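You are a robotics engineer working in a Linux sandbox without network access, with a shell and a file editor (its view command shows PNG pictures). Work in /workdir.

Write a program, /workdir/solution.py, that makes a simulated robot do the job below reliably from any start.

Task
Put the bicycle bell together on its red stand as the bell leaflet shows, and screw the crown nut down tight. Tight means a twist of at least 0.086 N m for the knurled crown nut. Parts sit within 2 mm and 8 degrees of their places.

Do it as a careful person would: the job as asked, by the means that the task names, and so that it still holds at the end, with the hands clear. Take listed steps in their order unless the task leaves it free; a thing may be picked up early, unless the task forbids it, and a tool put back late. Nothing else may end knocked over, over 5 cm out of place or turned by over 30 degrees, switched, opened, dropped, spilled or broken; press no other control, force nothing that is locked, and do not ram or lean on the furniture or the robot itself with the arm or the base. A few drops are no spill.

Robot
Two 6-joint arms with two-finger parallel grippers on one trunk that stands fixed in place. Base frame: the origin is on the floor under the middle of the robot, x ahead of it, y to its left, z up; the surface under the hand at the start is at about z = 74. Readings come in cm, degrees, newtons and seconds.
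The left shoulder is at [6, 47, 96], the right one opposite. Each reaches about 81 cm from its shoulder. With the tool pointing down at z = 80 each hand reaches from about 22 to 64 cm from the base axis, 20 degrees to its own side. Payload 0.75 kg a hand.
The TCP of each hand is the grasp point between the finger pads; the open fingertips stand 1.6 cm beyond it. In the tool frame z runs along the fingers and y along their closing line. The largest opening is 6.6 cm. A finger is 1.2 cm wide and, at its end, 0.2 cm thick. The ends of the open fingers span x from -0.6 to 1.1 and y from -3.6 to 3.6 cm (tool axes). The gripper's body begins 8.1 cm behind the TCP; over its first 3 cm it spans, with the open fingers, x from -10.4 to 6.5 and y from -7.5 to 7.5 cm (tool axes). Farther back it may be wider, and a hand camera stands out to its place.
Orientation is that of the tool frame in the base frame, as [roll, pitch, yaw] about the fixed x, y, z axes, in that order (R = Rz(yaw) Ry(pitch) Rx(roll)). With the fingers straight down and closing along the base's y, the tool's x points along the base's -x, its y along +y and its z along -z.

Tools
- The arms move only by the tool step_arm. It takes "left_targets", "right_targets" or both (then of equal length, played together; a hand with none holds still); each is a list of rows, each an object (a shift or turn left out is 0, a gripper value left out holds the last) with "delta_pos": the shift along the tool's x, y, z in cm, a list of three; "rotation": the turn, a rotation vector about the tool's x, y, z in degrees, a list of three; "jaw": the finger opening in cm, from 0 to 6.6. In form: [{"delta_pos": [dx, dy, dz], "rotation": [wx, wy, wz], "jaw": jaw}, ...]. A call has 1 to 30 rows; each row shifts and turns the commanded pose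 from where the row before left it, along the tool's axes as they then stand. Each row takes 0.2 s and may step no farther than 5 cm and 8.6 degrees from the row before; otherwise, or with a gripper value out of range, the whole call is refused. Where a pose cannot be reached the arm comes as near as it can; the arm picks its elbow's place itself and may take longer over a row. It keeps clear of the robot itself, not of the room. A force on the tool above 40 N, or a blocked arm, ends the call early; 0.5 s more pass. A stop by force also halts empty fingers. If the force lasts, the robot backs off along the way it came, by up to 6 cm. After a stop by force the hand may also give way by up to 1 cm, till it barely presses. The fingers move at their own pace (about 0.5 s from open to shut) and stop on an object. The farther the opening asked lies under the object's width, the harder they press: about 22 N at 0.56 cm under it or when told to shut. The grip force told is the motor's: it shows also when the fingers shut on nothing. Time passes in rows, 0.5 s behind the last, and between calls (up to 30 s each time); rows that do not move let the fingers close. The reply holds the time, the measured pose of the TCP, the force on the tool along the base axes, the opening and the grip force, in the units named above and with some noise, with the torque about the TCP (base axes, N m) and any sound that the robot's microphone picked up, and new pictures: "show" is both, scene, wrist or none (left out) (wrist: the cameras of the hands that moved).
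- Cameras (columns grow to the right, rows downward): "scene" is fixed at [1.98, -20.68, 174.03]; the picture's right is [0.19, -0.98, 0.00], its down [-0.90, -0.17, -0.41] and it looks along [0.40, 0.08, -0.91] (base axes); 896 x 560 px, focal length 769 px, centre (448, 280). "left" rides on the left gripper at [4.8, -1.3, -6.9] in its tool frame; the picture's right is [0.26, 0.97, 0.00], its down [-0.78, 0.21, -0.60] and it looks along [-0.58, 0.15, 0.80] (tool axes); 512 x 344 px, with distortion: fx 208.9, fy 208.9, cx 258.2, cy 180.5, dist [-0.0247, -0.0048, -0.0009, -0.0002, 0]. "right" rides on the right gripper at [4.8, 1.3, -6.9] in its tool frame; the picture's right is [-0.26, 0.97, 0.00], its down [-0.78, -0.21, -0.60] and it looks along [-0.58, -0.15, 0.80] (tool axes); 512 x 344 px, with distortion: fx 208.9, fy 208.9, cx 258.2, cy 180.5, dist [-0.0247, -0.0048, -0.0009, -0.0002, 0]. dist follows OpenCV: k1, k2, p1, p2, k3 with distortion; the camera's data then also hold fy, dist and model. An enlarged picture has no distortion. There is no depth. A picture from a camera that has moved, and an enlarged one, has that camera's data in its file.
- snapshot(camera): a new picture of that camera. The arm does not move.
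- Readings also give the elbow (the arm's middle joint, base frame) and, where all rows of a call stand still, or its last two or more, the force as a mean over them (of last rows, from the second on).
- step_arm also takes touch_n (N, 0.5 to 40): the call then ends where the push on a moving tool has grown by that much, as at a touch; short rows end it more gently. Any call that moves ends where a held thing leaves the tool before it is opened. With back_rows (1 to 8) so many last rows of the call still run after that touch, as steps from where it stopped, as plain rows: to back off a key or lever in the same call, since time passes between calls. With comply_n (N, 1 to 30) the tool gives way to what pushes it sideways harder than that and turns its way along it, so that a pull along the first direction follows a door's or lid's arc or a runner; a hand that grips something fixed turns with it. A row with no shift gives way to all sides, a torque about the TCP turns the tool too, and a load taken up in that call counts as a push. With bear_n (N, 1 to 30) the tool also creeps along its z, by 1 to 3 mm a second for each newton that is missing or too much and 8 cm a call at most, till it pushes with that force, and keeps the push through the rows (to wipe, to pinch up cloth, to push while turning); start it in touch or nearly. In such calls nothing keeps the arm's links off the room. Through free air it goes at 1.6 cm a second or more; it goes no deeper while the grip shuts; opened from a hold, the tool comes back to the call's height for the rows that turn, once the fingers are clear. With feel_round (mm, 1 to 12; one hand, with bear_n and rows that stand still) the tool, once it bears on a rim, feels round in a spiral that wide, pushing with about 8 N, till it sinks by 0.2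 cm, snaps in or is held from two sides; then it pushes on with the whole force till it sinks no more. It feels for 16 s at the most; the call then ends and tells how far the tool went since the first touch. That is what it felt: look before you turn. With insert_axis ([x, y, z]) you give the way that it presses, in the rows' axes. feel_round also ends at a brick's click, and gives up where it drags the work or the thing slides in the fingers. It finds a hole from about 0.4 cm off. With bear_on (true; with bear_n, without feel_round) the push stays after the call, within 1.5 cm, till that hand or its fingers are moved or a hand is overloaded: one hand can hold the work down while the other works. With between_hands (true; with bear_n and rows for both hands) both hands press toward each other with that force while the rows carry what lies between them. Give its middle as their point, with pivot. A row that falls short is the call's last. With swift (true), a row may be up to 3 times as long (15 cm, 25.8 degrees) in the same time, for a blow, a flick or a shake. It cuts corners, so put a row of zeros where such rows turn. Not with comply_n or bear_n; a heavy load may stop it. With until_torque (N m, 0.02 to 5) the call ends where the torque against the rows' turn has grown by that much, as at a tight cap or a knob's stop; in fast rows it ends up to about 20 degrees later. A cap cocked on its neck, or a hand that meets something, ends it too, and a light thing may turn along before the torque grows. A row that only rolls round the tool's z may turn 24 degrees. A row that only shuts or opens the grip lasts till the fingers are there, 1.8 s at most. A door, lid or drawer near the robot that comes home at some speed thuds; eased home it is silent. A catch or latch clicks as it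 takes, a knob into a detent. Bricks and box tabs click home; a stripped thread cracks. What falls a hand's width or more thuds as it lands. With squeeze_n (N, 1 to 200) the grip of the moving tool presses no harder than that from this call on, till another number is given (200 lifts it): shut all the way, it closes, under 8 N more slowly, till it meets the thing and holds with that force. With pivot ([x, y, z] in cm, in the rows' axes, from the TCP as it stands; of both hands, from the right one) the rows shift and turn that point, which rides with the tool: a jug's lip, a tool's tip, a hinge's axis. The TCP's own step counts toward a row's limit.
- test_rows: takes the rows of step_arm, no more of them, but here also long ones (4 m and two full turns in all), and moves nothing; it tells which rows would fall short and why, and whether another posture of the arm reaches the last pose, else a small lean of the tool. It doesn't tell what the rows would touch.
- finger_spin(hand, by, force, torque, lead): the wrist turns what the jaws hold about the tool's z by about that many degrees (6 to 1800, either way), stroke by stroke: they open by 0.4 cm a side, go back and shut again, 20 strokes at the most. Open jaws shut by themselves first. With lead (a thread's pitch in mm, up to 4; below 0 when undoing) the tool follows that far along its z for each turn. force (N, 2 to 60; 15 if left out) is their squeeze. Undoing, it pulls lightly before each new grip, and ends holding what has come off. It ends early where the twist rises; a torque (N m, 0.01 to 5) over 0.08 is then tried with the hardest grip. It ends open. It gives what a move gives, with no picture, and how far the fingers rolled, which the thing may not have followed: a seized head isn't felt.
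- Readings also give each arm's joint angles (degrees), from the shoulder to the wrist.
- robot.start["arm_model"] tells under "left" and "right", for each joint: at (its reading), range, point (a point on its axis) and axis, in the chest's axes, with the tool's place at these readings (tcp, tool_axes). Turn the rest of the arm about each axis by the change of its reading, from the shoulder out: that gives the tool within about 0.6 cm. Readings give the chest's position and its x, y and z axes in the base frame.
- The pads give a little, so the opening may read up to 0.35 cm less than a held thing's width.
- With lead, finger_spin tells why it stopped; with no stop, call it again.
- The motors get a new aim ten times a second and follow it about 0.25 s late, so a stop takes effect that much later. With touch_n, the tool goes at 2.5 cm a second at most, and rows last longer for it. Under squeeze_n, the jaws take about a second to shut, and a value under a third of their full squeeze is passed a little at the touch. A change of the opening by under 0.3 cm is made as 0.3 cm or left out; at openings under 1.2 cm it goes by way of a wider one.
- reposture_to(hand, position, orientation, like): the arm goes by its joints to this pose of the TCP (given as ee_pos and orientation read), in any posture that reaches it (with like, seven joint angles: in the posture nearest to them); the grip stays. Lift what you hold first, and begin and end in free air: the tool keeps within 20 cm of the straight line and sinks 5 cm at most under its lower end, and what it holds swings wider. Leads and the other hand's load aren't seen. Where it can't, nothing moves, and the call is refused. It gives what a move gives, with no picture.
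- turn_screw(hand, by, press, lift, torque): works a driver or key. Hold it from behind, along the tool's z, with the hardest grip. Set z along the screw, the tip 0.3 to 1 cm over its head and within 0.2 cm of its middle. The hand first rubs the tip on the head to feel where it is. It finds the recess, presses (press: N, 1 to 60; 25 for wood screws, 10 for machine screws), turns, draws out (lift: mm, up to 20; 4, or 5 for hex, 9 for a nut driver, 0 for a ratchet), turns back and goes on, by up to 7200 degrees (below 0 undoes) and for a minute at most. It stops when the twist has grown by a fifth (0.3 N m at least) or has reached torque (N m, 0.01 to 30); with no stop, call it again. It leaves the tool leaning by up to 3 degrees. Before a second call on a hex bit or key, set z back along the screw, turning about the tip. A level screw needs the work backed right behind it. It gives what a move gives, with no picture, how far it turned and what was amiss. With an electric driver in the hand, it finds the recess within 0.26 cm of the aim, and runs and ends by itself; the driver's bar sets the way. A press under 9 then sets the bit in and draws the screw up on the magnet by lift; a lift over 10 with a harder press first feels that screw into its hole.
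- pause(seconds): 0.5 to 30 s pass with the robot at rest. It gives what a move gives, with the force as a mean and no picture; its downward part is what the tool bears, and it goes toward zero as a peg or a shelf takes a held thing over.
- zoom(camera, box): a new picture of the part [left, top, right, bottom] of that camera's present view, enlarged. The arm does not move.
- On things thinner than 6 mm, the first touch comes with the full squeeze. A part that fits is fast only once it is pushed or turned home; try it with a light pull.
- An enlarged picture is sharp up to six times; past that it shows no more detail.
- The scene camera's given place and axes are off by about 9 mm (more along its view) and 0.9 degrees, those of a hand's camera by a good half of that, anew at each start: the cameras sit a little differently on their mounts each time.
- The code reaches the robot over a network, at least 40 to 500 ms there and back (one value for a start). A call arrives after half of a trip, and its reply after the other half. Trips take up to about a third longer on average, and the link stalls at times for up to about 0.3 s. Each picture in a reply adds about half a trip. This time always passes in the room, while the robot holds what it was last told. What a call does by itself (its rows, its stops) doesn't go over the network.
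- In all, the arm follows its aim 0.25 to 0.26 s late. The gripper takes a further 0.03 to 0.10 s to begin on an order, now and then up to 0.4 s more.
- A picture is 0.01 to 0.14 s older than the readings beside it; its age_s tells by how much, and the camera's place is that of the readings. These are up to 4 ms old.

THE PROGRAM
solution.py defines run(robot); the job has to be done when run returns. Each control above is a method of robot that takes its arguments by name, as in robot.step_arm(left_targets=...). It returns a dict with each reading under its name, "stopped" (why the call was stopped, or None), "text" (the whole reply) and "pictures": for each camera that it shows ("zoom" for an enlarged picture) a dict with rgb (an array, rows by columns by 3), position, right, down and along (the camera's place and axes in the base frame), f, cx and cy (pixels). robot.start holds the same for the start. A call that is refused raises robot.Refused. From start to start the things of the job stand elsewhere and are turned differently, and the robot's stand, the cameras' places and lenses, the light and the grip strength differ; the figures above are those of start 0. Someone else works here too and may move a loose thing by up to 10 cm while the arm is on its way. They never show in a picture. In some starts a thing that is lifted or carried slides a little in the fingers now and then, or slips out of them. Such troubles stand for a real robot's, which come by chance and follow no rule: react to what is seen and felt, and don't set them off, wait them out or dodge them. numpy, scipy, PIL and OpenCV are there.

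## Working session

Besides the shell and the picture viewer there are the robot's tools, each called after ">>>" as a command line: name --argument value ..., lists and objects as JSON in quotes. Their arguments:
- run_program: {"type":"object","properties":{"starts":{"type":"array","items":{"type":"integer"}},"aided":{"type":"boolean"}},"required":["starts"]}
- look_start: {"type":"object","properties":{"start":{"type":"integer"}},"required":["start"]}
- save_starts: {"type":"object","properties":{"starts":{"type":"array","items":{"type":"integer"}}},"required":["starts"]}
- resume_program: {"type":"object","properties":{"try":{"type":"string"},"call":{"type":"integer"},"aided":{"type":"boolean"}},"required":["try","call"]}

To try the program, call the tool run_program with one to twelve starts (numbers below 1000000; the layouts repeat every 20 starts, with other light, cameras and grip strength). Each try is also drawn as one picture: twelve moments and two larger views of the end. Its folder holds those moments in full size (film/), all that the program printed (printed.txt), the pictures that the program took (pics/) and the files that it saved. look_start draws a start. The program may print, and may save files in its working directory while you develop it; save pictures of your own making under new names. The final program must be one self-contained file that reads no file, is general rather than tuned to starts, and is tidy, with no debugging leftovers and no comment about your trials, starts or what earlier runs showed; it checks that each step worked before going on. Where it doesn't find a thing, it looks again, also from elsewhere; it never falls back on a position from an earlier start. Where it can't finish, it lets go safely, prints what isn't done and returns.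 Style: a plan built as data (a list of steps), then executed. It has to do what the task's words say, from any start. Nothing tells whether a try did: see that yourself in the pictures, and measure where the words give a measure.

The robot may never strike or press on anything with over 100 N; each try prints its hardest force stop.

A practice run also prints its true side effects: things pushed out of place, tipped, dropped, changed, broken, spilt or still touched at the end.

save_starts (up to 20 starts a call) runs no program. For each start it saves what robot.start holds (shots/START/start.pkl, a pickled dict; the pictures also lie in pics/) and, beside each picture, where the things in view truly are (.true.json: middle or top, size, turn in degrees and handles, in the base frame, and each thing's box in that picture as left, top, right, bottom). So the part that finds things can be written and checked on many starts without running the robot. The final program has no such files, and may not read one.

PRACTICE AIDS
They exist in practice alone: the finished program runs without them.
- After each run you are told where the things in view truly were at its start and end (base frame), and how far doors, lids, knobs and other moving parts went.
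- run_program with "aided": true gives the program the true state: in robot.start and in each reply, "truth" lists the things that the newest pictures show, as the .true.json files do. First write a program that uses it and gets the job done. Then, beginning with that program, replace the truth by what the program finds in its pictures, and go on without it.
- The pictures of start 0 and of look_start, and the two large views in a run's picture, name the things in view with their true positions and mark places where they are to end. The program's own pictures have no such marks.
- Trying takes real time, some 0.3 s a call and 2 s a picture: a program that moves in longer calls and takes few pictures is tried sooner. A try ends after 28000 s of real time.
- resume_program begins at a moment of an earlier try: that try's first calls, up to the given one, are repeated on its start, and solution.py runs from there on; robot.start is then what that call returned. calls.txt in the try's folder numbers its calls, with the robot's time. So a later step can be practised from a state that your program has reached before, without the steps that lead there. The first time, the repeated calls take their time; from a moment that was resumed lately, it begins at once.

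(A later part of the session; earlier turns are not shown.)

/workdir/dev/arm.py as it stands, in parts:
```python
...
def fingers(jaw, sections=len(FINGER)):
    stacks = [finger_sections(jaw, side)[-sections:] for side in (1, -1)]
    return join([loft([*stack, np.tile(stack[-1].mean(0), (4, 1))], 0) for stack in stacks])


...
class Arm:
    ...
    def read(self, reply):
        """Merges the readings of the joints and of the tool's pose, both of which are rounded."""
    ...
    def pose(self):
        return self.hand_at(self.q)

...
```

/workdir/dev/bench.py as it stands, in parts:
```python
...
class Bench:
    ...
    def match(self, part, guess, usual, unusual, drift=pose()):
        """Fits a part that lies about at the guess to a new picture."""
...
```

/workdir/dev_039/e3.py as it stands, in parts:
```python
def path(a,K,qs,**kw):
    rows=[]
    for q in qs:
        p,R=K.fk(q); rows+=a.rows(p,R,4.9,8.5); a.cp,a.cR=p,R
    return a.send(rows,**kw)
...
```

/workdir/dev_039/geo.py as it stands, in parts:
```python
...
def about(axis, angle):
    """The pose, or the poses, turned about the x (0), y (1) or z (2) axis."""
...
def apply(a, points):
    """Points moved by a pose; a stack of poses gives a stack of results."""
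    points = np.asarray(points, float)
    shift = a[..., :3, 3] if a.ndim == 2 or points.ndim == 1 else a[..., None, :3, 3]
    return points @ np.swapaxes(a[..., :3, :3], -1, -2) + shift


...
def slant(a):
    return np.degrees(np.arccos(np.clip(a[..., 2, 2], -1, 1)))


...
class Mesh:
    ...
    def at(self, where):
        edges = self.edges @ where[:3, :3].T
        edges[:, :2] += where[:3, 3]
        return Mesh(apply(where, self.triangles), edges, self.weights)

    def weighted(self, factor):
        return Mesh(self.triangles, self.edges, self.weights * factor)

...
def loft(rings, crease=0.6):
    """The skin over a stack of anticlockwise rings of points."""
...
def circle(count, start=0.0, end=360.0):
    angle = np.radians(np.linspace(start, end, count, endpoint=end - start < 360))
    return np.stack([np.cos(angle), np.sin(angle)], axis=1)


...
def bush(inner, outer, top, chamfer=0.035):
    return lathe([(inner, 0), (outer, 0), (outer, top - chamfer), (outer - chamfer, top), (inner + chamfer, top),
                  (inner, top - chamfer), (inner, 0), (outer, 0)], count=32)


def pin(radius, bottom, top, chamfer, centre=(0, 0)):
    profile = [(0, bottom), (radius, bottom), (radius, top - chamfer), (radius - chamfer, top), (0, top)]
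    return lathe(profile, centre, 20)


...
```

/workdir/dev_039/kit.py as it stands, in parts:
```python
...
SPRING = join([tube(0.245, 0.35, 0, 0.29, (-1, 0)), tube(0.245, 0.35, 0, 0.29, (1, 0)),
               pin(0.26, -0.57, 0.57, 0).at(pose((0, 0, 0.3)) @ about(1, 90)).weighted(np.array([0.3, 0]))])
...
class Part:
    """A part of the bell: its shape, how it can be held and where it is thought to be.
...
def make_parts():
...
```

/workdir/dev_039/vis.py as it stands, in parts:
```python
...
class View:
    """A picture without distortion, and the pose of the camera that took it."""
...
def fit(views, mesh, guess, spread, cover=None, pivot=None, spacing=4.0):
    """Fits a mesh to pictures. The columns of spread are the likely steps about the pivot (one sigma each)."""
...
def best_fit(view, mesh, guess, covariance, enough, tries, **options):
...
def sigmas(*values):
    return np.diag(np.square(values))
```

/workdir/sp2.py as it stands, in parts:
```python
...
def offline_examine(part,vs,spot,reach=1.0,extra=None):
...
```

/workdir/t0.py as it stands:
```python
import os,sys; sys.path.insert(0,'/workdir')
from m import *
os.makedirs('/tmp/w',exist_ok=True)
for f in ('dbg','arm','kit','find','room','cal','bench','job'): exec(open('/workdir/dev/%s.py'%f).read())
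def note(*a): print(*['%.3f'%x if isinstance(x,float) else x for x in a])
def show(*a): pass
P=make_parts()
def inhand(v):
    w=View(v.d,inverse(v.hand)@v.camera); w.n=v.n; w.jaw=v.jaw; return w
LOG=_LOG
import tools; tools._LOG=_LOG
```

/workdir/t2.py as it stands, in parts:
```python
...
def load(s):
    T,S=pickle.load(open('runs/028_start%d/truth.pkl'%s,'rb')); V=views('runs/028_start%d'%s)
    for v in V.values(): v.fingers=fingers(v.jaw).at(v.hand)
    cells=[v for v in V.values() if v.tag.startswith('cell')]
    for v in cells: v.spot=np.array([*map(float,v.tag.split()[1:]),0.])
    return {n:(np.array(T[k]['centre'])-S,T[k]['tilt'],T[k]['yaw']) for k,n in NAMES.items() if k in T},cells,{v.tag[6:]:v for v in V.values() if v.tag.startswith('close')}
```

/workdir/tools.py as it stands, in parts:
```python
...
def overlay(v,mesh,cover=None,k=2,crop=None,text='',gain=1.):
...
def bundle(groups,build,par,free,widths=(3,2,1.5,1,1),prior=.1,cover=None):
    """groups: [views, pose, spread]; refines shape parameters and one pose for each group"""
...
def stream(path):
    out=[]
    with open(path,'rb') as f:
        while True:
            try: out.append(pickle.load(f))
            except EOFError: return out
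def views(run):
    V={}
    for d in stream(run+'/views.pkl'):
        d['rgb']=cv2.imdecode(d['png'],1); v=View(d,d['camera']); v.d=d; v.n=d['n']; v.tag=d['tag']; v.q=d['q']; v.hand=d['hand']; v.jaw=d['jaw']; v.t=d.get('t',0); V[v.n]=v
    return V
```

View /workdir/pics/b.png

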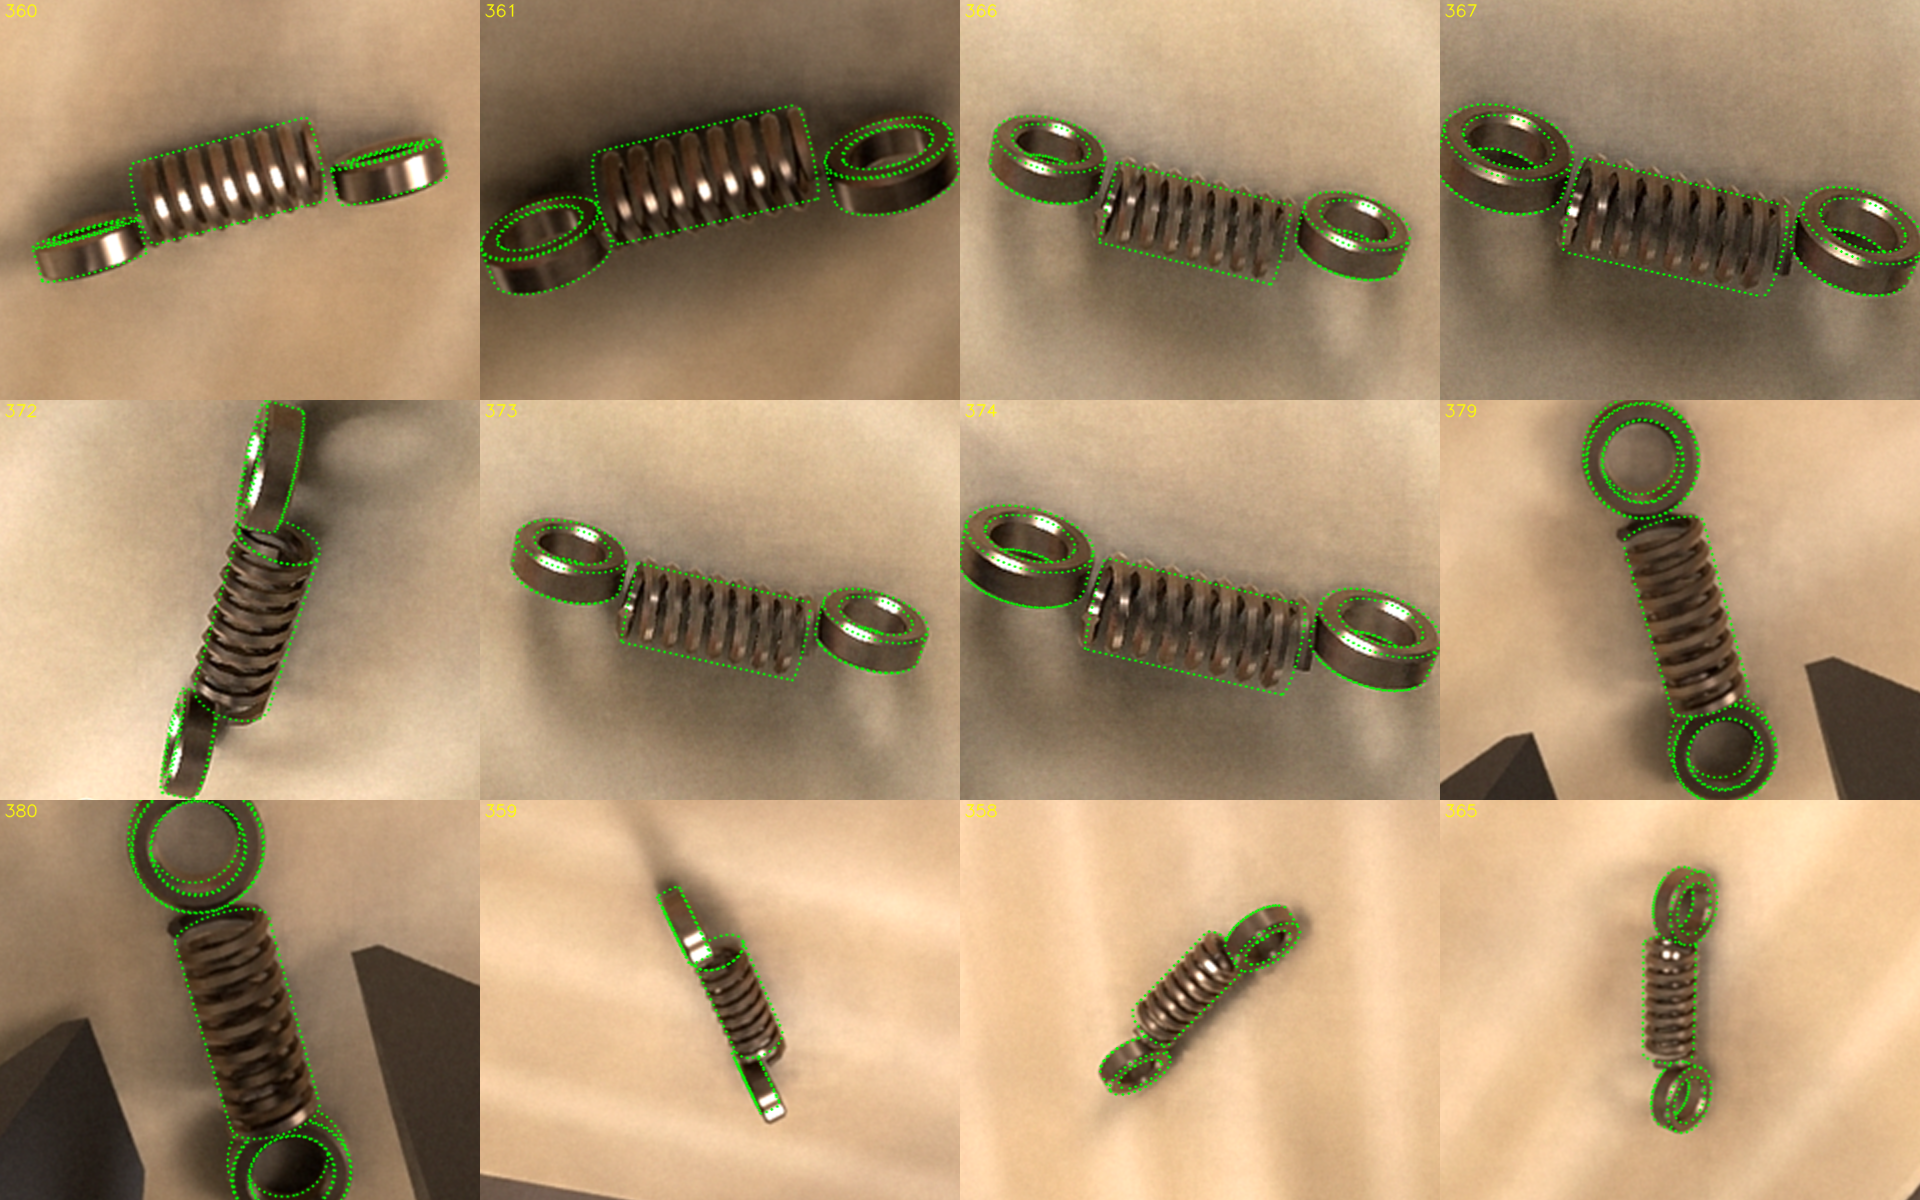

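```bash
cd /workdir && export OMP_NUM_THREADS=1 OPENBLAS_NUM_THREADS=1 && cat > sp4.py <<'E'
from t0 import *
V=views('runs/041_start809')
_,G=pickle.load(open('/tmp/w/spG2.pkl','rb'))
def eyes(p):
    e=bush(p['ri'],p['ro'],p['h'],p['c'])
    return e.at(pose((-p['x'],0,0)))+e.at(pose((p['x'],0,0)))
def helix(p,hand=1):
    n=8*12; s=np.linspace(-.5,.5,n+1)
    sec=np.c_[p['w']*circle(4)+(0,p['R']),np.zeros(4)]
    return loft(apply(pose(np.outer(s*p['L']+p['x0'],(1,0,0))+(0,0,p['z']))@about(0,hand*(s*8*360)+p['ph']),sec[::hand]),0)
par=dict(ri=.21,ro=.35,h=.24,c=.03,x=1.0,w=.045,R=.22,L=1.2,z=.27,ph=0.,x0=0.)
cov=lambda v:fingers(v.jaw).at(v.hand)
if __name__=='__main__':
  groups=[]
  for n,T in G:
    v=V[n]; m=best_fit(v,eyes(par),T,sigmas(.02,.02,.02,3,3,1),.9,4,cover=cov(v),pivot=apply(T,(0,0,.15)))
    res=[]
    for hand in (1,-1):
      for tw in (0,180):
        TT=m.pose@about(2,tw); mm=best_fit(v,eyes(par)+helix(par,hand),TT,sigmas(.01,.01,.01,1,1,.5),.9,2,cover=cov(v),pivot=apply(T,(0,0,.15))); res.append((mm.score,TT,hand))
    print(n,round(m.score,2),round(slant(m.pose)),np.round([r[0] for r in res],2))
    groups.append([[v],max(res[:2],key=lambda r:r[0])[1],np.array([.03,.03,.03,3,3,1.]),n])
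  pickle.dump((par,[(g[3],g[1]) for g in groups]),open('/tmp/w/spG3.pkl','wb'))
  ims=[overlay(V[g[3]],(eyes(par)+helix(par)).at(g[1]),k=3,crop=(640,460),text=str(g[3]),gain=1.4) for g in groups[:9]]
  cv2.imwrite('pics/b.png',np.vstack([np.hstack(ims[i:i+3]) for i in range(0,9,3)]))
E
python3 sp4.py
```

```text
360 0.55 112 [0.45 0.34 0.3  0.32]
361 0.32 112 [0.31 0.27 0.25 0.28]
366 0.52 107 [0.43 0.35 0.38 0.36]
367 0.44 108 [0.39 0.3  0.3  0.29]
372 0.49 106 [0.47 0.4  0.39 0.42]
373 0.51 108 [0.46 0.38 0.37 0.36]
374 0.44 108 [0.37 0.33 0.31 0.34]
379 0.37 5 [0.36 0.35 0.28 0.34]
380 0.32 5 [0.32 0.3  0.25 0.28]
359 0.64 104 [0.42 0.45 0.47 0.44]
358 0.52 108 [0.47 0.35 0.39 0.42]
365 0.49 107 [0.43 0.4  0.35 0.37]
371 0.56 107 [0.47 0.38 0.37 0.37]
377 0.47 7 [0.43 0.46 0.42 0.42]
```

View /workdir/pics/b.png

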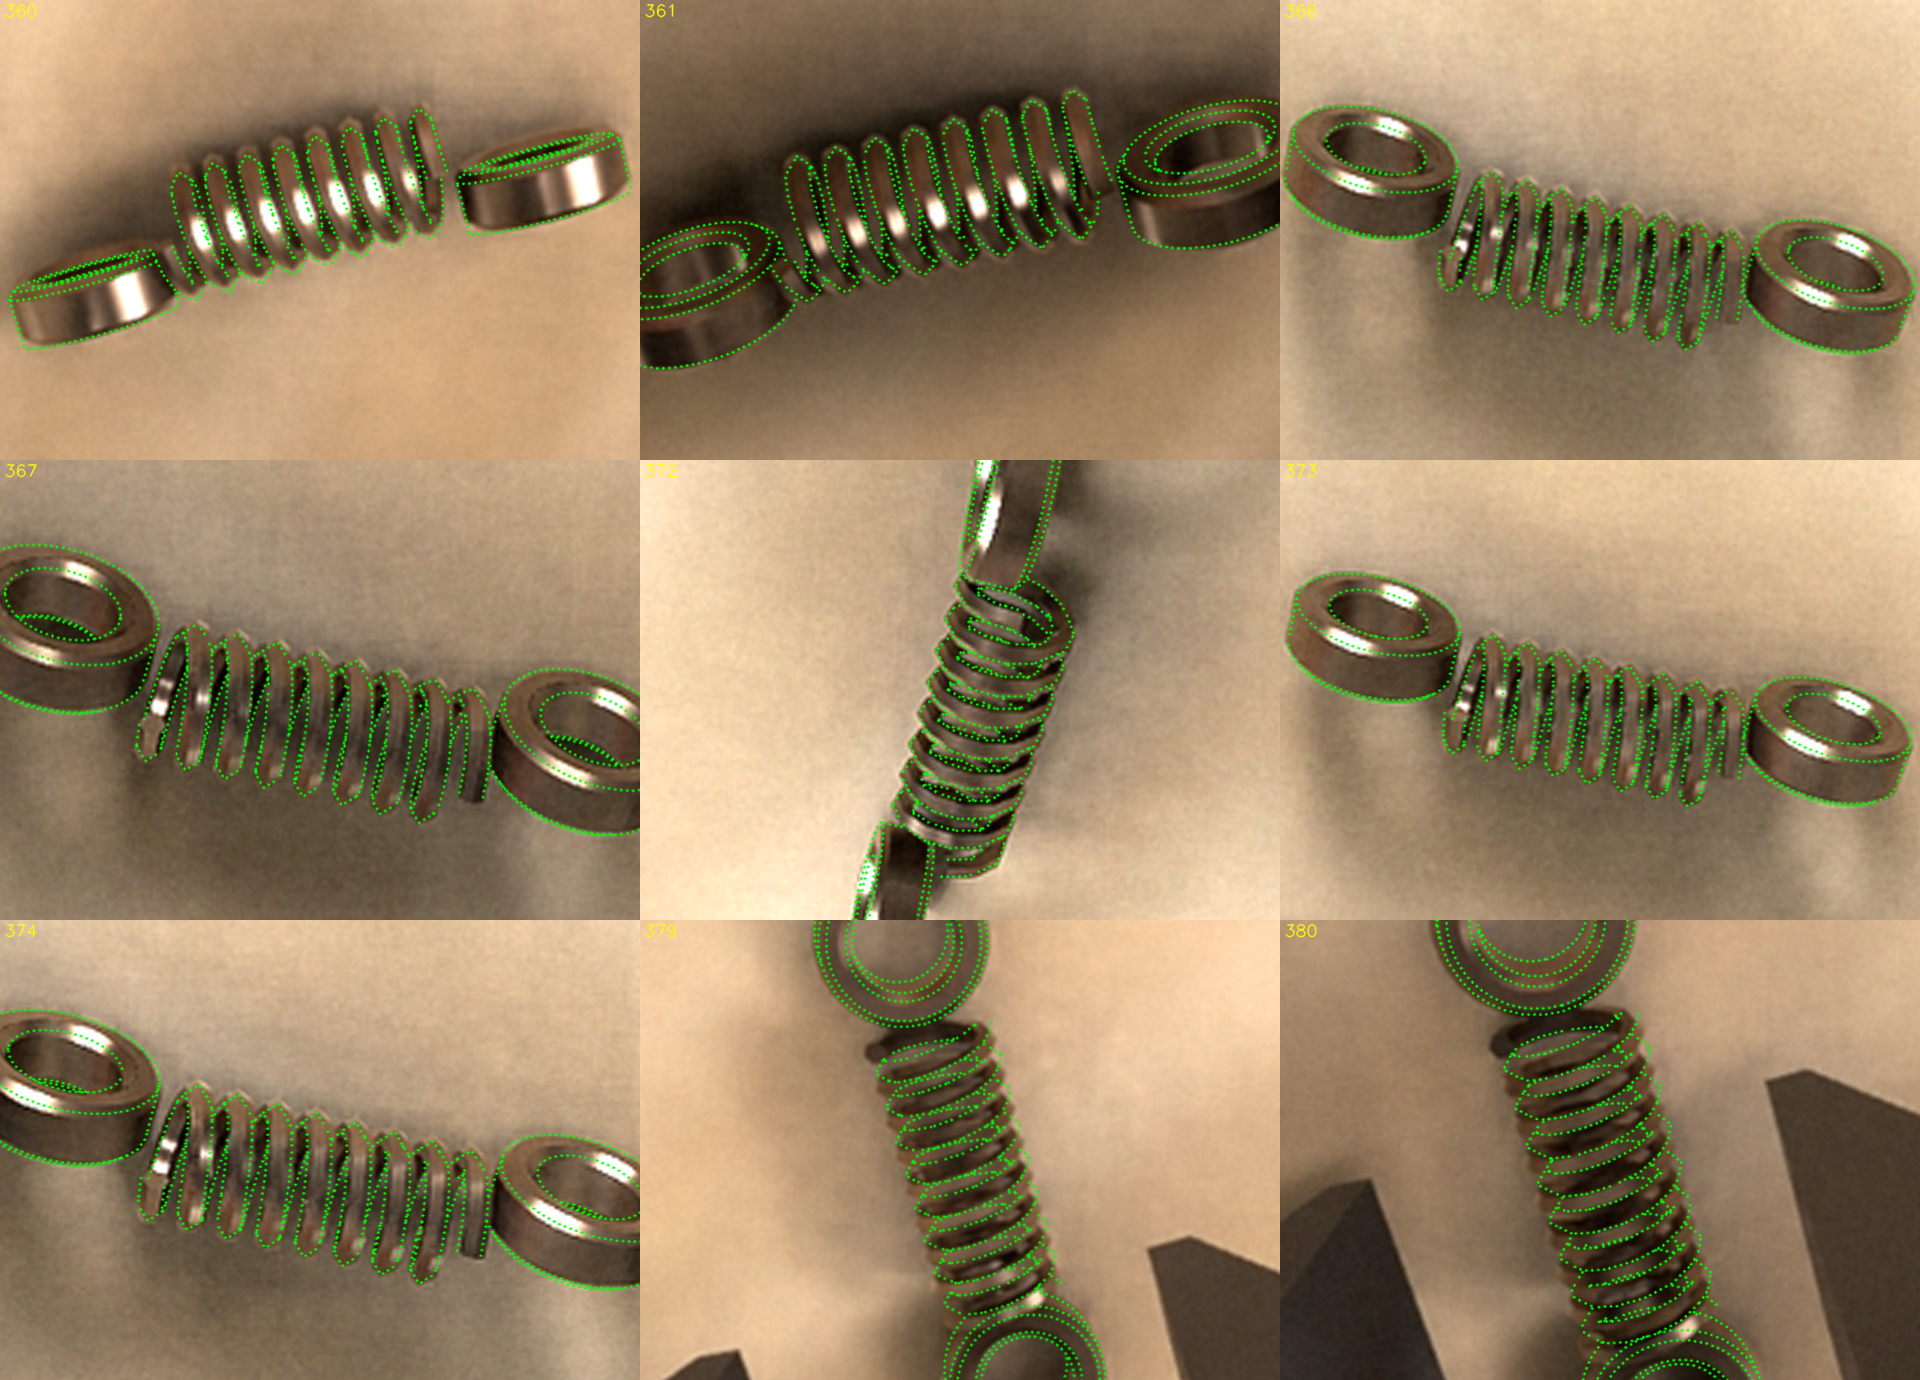

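```bash
cd /workdir && export OMP_NUM_THREADS=1 OPENBLAS_NUM_THREADS=1 && cat > sp5.py <<'E'
from sp4 import *
_,G=pickle.load(open('/tmp/w/spG3.pkl','rb'))
par.update(R=.228)
M=lambda p:eyes(p)+helix(p)
groups=[]
for n,T in G:
    v=V[n]; res=[best_fit(v,M(par),T@about(2,tw),sigmas(.03,.03,.03,4,4,1),.9,4,cover=cov(v),pivot=apply(T,(0,0,.15))) for tw in (0,180)]
    print(n,[(round(m.score,2),round(slant(m.pose))) for m in res])
    groups.append([[v],max(res,key=lambda m:m.score).pose,np.array([.03,.03,.03,3,3,1.]),n])
par=bundle(groups,M,par,['ri','ro','h','c','R','w','z','L','x0'],widths=(1.5,1.2,1,1,1,1),cover=cov,prior=.01)
print([round(slant(g[1])) for g in groups])
for g in groups: print(g[3],round(fit(g[0],M(par),g[1],np.array([.01,.01,.01,1,1,1]),cov(g[0][0])).score,2),end='; ')
ims=[overlay(V[g[3]],M(par).at(g[1]),k=3,crop=(640,600),text=str(g[3]),gain=1.4) for g in groups if g[3] in (360,366,379,380,377,359)]
cv2.imwrite('pics/b.png',np.vstack([np.hstack(ims[i:i+3]) for i in range(0,6,3)]))
E
python3 sp5.py
```

```text
360 [(np.float64(0.45), 112), (np.float64(0.43), 112)]
361 [(np.float64(0.33), 111), (np.float64(0.26), 112)]
366 [(np.float64(0.47), 108), (np.float64(0.37), 108)]
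367 [(np.float64(0.38), 109), (np.float64(0.31), 108)]
372 [(np.float64(0.5), 106), (np.float64(0.39), 106)]
373 [(np.float64(0.47), 108), (np.float64(0.36), 108)]
374 [(np.float64(0.39), 108), (np.float64(0.34), 108)]
379 [(np.float64(0.36), 5), (np.float64(0.37), 3)]
380 [(np.float64(0.32), 5), (np.float64(0.32), 3)]
359 [(np.float64(0.45), 104), (np.float64(0.53), 104)]
358 [(np.float64(0.44), 107), (np.float64(0.38), 108)]
365 [(np.float64(0.44), 107), (np.float64(0.4), 107)]
371 [(np.float64(0.48), 107), (np.float64(0.37), 107)]
377 [(np.float64(0.46), 6), (np.float64(0.44), 5)]
ri=0.221(0), ro=0.358(0), h=0.214(1), c=0.027(1), R=0.229(0), w=0.043(0), z=0.264(1), L=1.208(1), x0=0.003(0)
[111, 110, 108, 108, 107, 108, 108, 2, 2, 104, 108, 108, 106, 4]
360 0.44; 361 0.35; 366 0.49; 367 0.44; 372 0.46; 373 0.49; 374 0.44; 379 0.41; 380 0.36; 359 0.48; 358 0.43; 365 0.46; 371 0.44; 377 0.47; 
```

View /workdir/pics/b.png

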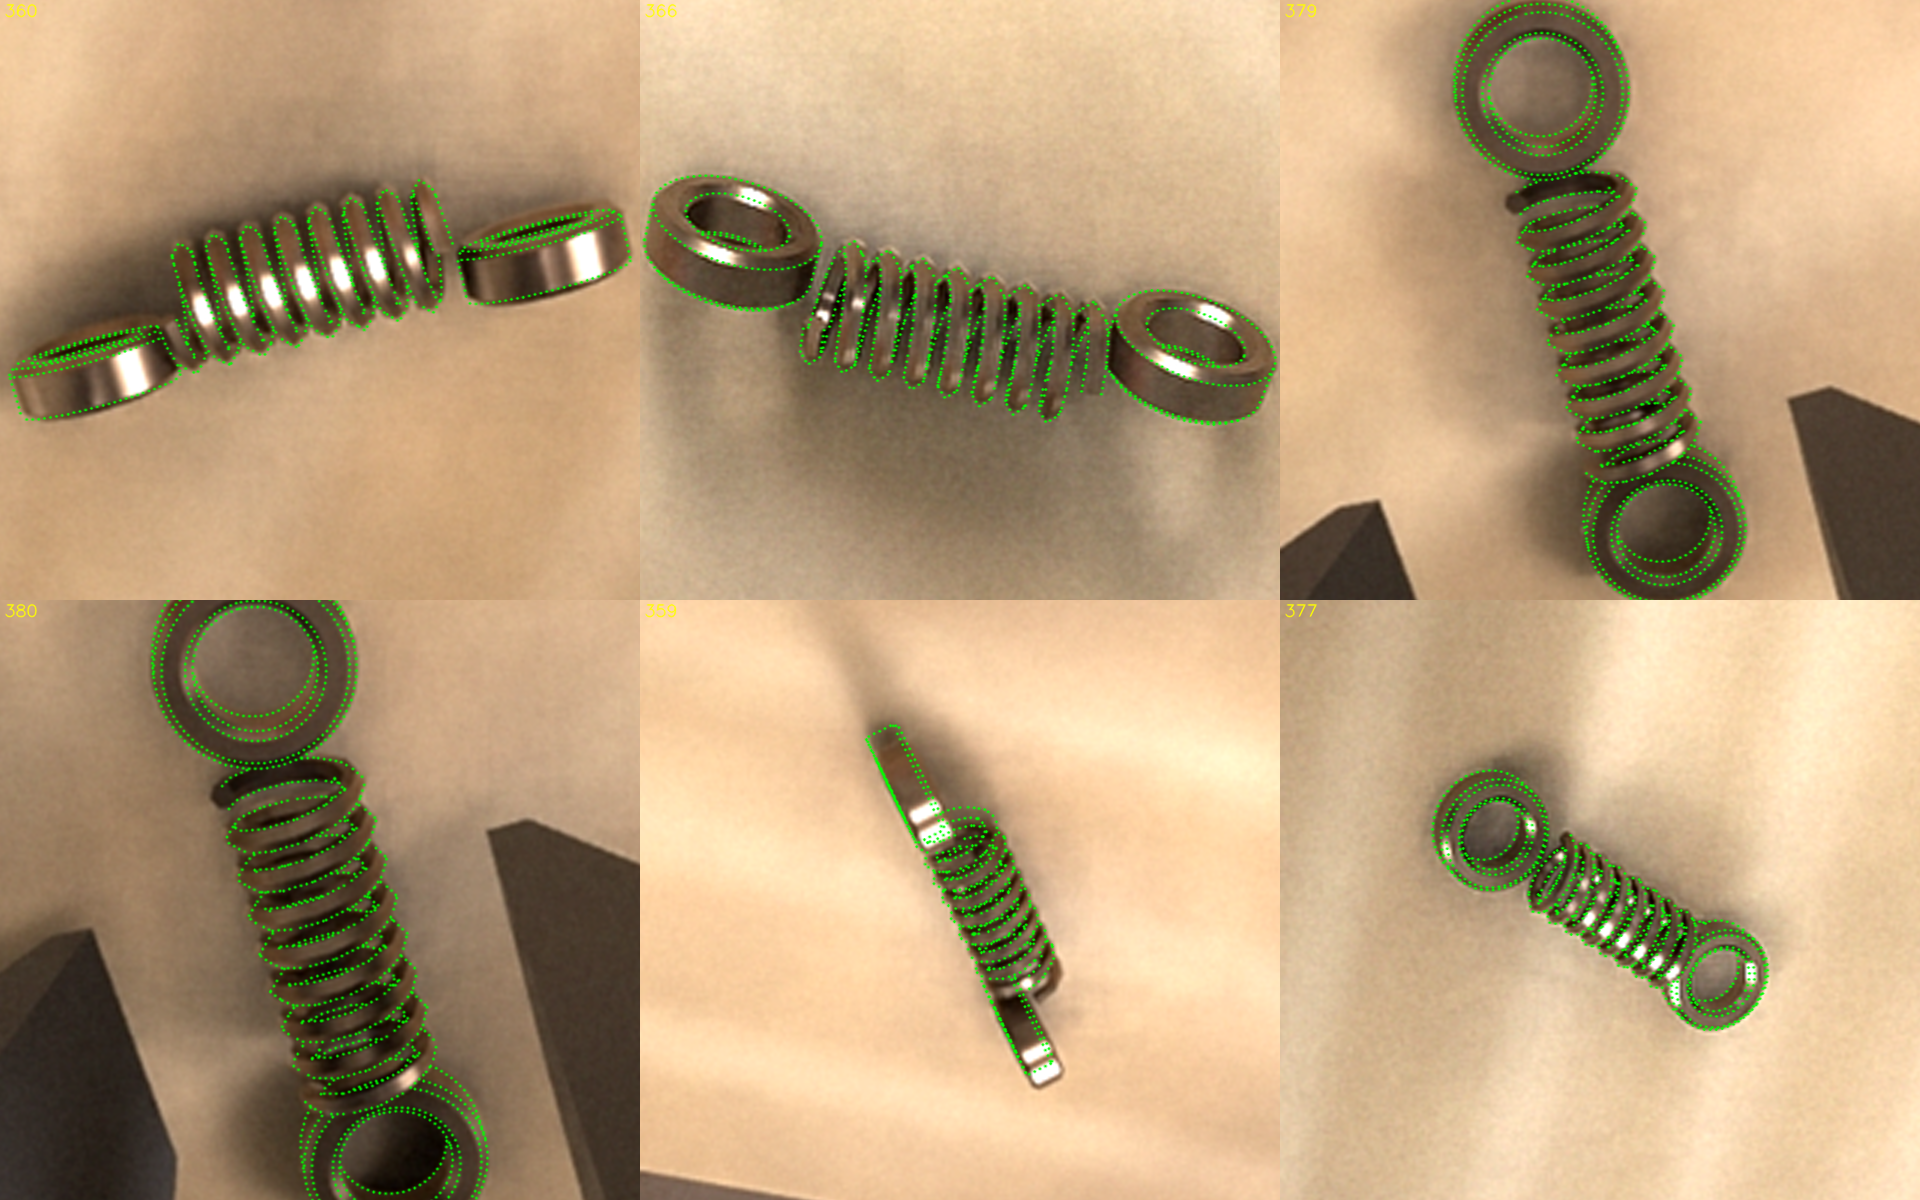

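```bash
cd /workdir && export OMP_NUM_THREADS=1 OPENBLAS_NUM_THREADS=1 && cat > sp6.py <<'E'
from t0 import *
import glob,re
out=[]
for run in sorted(glob.glob('runs/03[3-9]_*')+glob.glob('runs/04*')):
    if not os.path.exists(run+'/views.pkl'): continue
    D=tools.stream(run+'/views.pkl'); log=open(run+'/log.txt').read().split('\n')
    ex=[(int(re.match(r'\[(\d+)',l)[1]),i) for i,l in enumerate(log) if 'EXAMINE spring' in l]
    for t,i in ex:
        ds=[d for d in D if d['tag'].startswith('examine spring') and d['t']<t+1][-2:]
        if len(ds)<2 or ds[0]['tag']!=ds[1]['tag']: continue
        out.append((run,t,ds,log[i],log[i+1] if 'truth' in log[i+1] else ''))
pickle.dump(out,open('/tmp/w/spex.pkl','wb')); print(len(out))
import collections; print(collections.Counter(o[0][5:] for o in out))
E
python3 sp6.py
```

```text
120
Counter({'041_start809': 32, '041_start829': 15, '037_start609': 10, '033_start410': 7, '033_start409': 4, '038_start709': 4, '038_start701': 3, '038_start717': 3, '037_start607': 2, '037_start616': 2, '037_start617': 2, '033_start402': 1, '033_start407': 1, '033_start411': 1, '033_start415': 1, '033_start416': 1, '033_start417': 1, '035_start501': 1, '035_start503': 1, '035_start504': 1, '035_start505': 1, '035_start506': 1, '035_start508': 1, '035_start510': 1, '035_start512': 1, '035_start513': 1, '035_start514': 1, '035_start518': 1, '035_start519': 1, '037_start600': 1, '037_start602': 1, '037_start604': 1, '037_start605': 1, '037_start610': 1, '037_start611': 1, '037_start614': 1, '037_start615': 1, '038_start703': 1, '038_start706': 1, '038_start708': 1, '038_start710': 1, '038_start712': 1, '038_start713': 1, '038_start714': 1, '038_start718': 1, '038_start719': 1, '041_start814': 1})
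```

```bash
cd /workdir && export OMP_NUM_THREADS=1 OPENBLAS_NUM_THREADS=1 && cat > sp7.py <<'E'
from t0 import *
from sp2 import offline_examine
import re
EYE=bush(0.22,0.355,0.225,0.028); EYES=EYE.at(pose((-1,0,0)))+EYE.at(pose((1,0,0)))
def cyl(w): return pin(0.255,-0.6,0.6,0).at(pose((0,0,.265))@about(1,90)).weighted(np.array([w,0]))
def hel(w):
    s=np.linspace(-.5,.5,81); sec=np.c_[.043*circle(4)+(0,.23),np.zeros(4)]
    return loft(apply(pose(np.outer(s*1.21,(1,0,0))+(0,0,.265))@about(0,s*8*360),sec),0).weighted(w)
MODELS={'A':SPRING,'B':EYES+cyl(.3),'C':EYES+hel(.2),'D':EYES+hel(.5)}
def spring(k):
    p=make_parts()['spring']; return Part('spring',MODELS[k],2,list(zip(p.grips,p.widths,p.costs)))
def mk(d):
    d['rgb']=cv2.imdecode(d['png'],1); v=View(d,d['camera']); v.hand=d['hand']; v.jaw=d['jaw']; v.tag=d['tag']; v.n=d['n']; return v
if __name__=='__main__':
  for k in sys.argv[1:]:
    part=spring(k); res=[]
    for run,t,ds,line,truth in pickle.load(open('/tmp/w/spex.pkl','rb')):
        vs=[mk(d) for d in ds]; spot=np.array(vs[0].tag.split()[-3:],float)
        span=346/vs[0].f*16; reach=1.8 if span>5.9 else 1.0
        t0=time.process_time(); m,s,T,r=offline_examine(part,vs,spot,reach); res.append((np.mean(m),s,T,r,time.process_time()-t0))
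    pickle.dump(res,open('/tmp/w/spres%s.pkl'%k,'wb'))
E
(python3 sp7.py A C > /tmp/w/o1 2>&1 &) ; python3 sp7.py B D > /tmp/w/o2 2>&1; cat /tmp/w/o1 /tmp/w/o2
```

```text
bash: 14254 Killed                     python3 sp7.py B D > /tmp/w/o2 2>&1
```

```bash
cd /workdir && ls -la /tmp/w/spres* ; cat /tmp/w/o1 /tmp/w/o2; free -m; ps aux --sort=-rss | head -5 | cut -c1-200; dmesg 2>/dev/null | tail -3
```

```text
-rw-r--r-- 1 agent agent 27603 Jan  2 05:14 /tmp/w/spresA.pkl
               total        used        free      shared  buff/cache   available
Mem:            3984        3161         904          13          85         822
Swap:              0           0           0
USER       PID %CPU %MEM    VSZ   RSS TTY      STAT START   TIME COMMAND
root         1  0.4  0.3  67540 15092 ?        S<Ll Jan01   5:16 /process_api --firecracker-init --addr 0.0.0.0:2024 --max-ws-buffer-size 32768 --block-local-connections --log-vsock-port 5002 --contro
agent    14279  0.0  0.1   7112  4216 ?        R    05:20   0:00 ps aux --sort=-rss
```

```bash
cd /workdir && export OMP_NUM_THREADS=1 OPENBLAS_NUM_THREADS=1 && pkill -f sp7.py; sed -i "s#^V=views('runs/041_start809')#if __name__=='__main__': V=views('runs/041_start809')#" sp2.py && (python3 sp7.py C > /tmp/w/o1 2>&1 &) ; timeout 570 python3 sp7.py B > /tmp/w/o2 2>&1; cat /tmp/w/o1 /tmp/w/o2; ls -la /tmp/w/spres*
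```

```text
-rw-r--r-- 1 agent agent 27603 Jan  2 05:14 /tmp/w/spresA.pkl
-rw-r--r-- 1 agent agent 27603 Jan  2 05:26 /tmp/w/spresB.pkl
```

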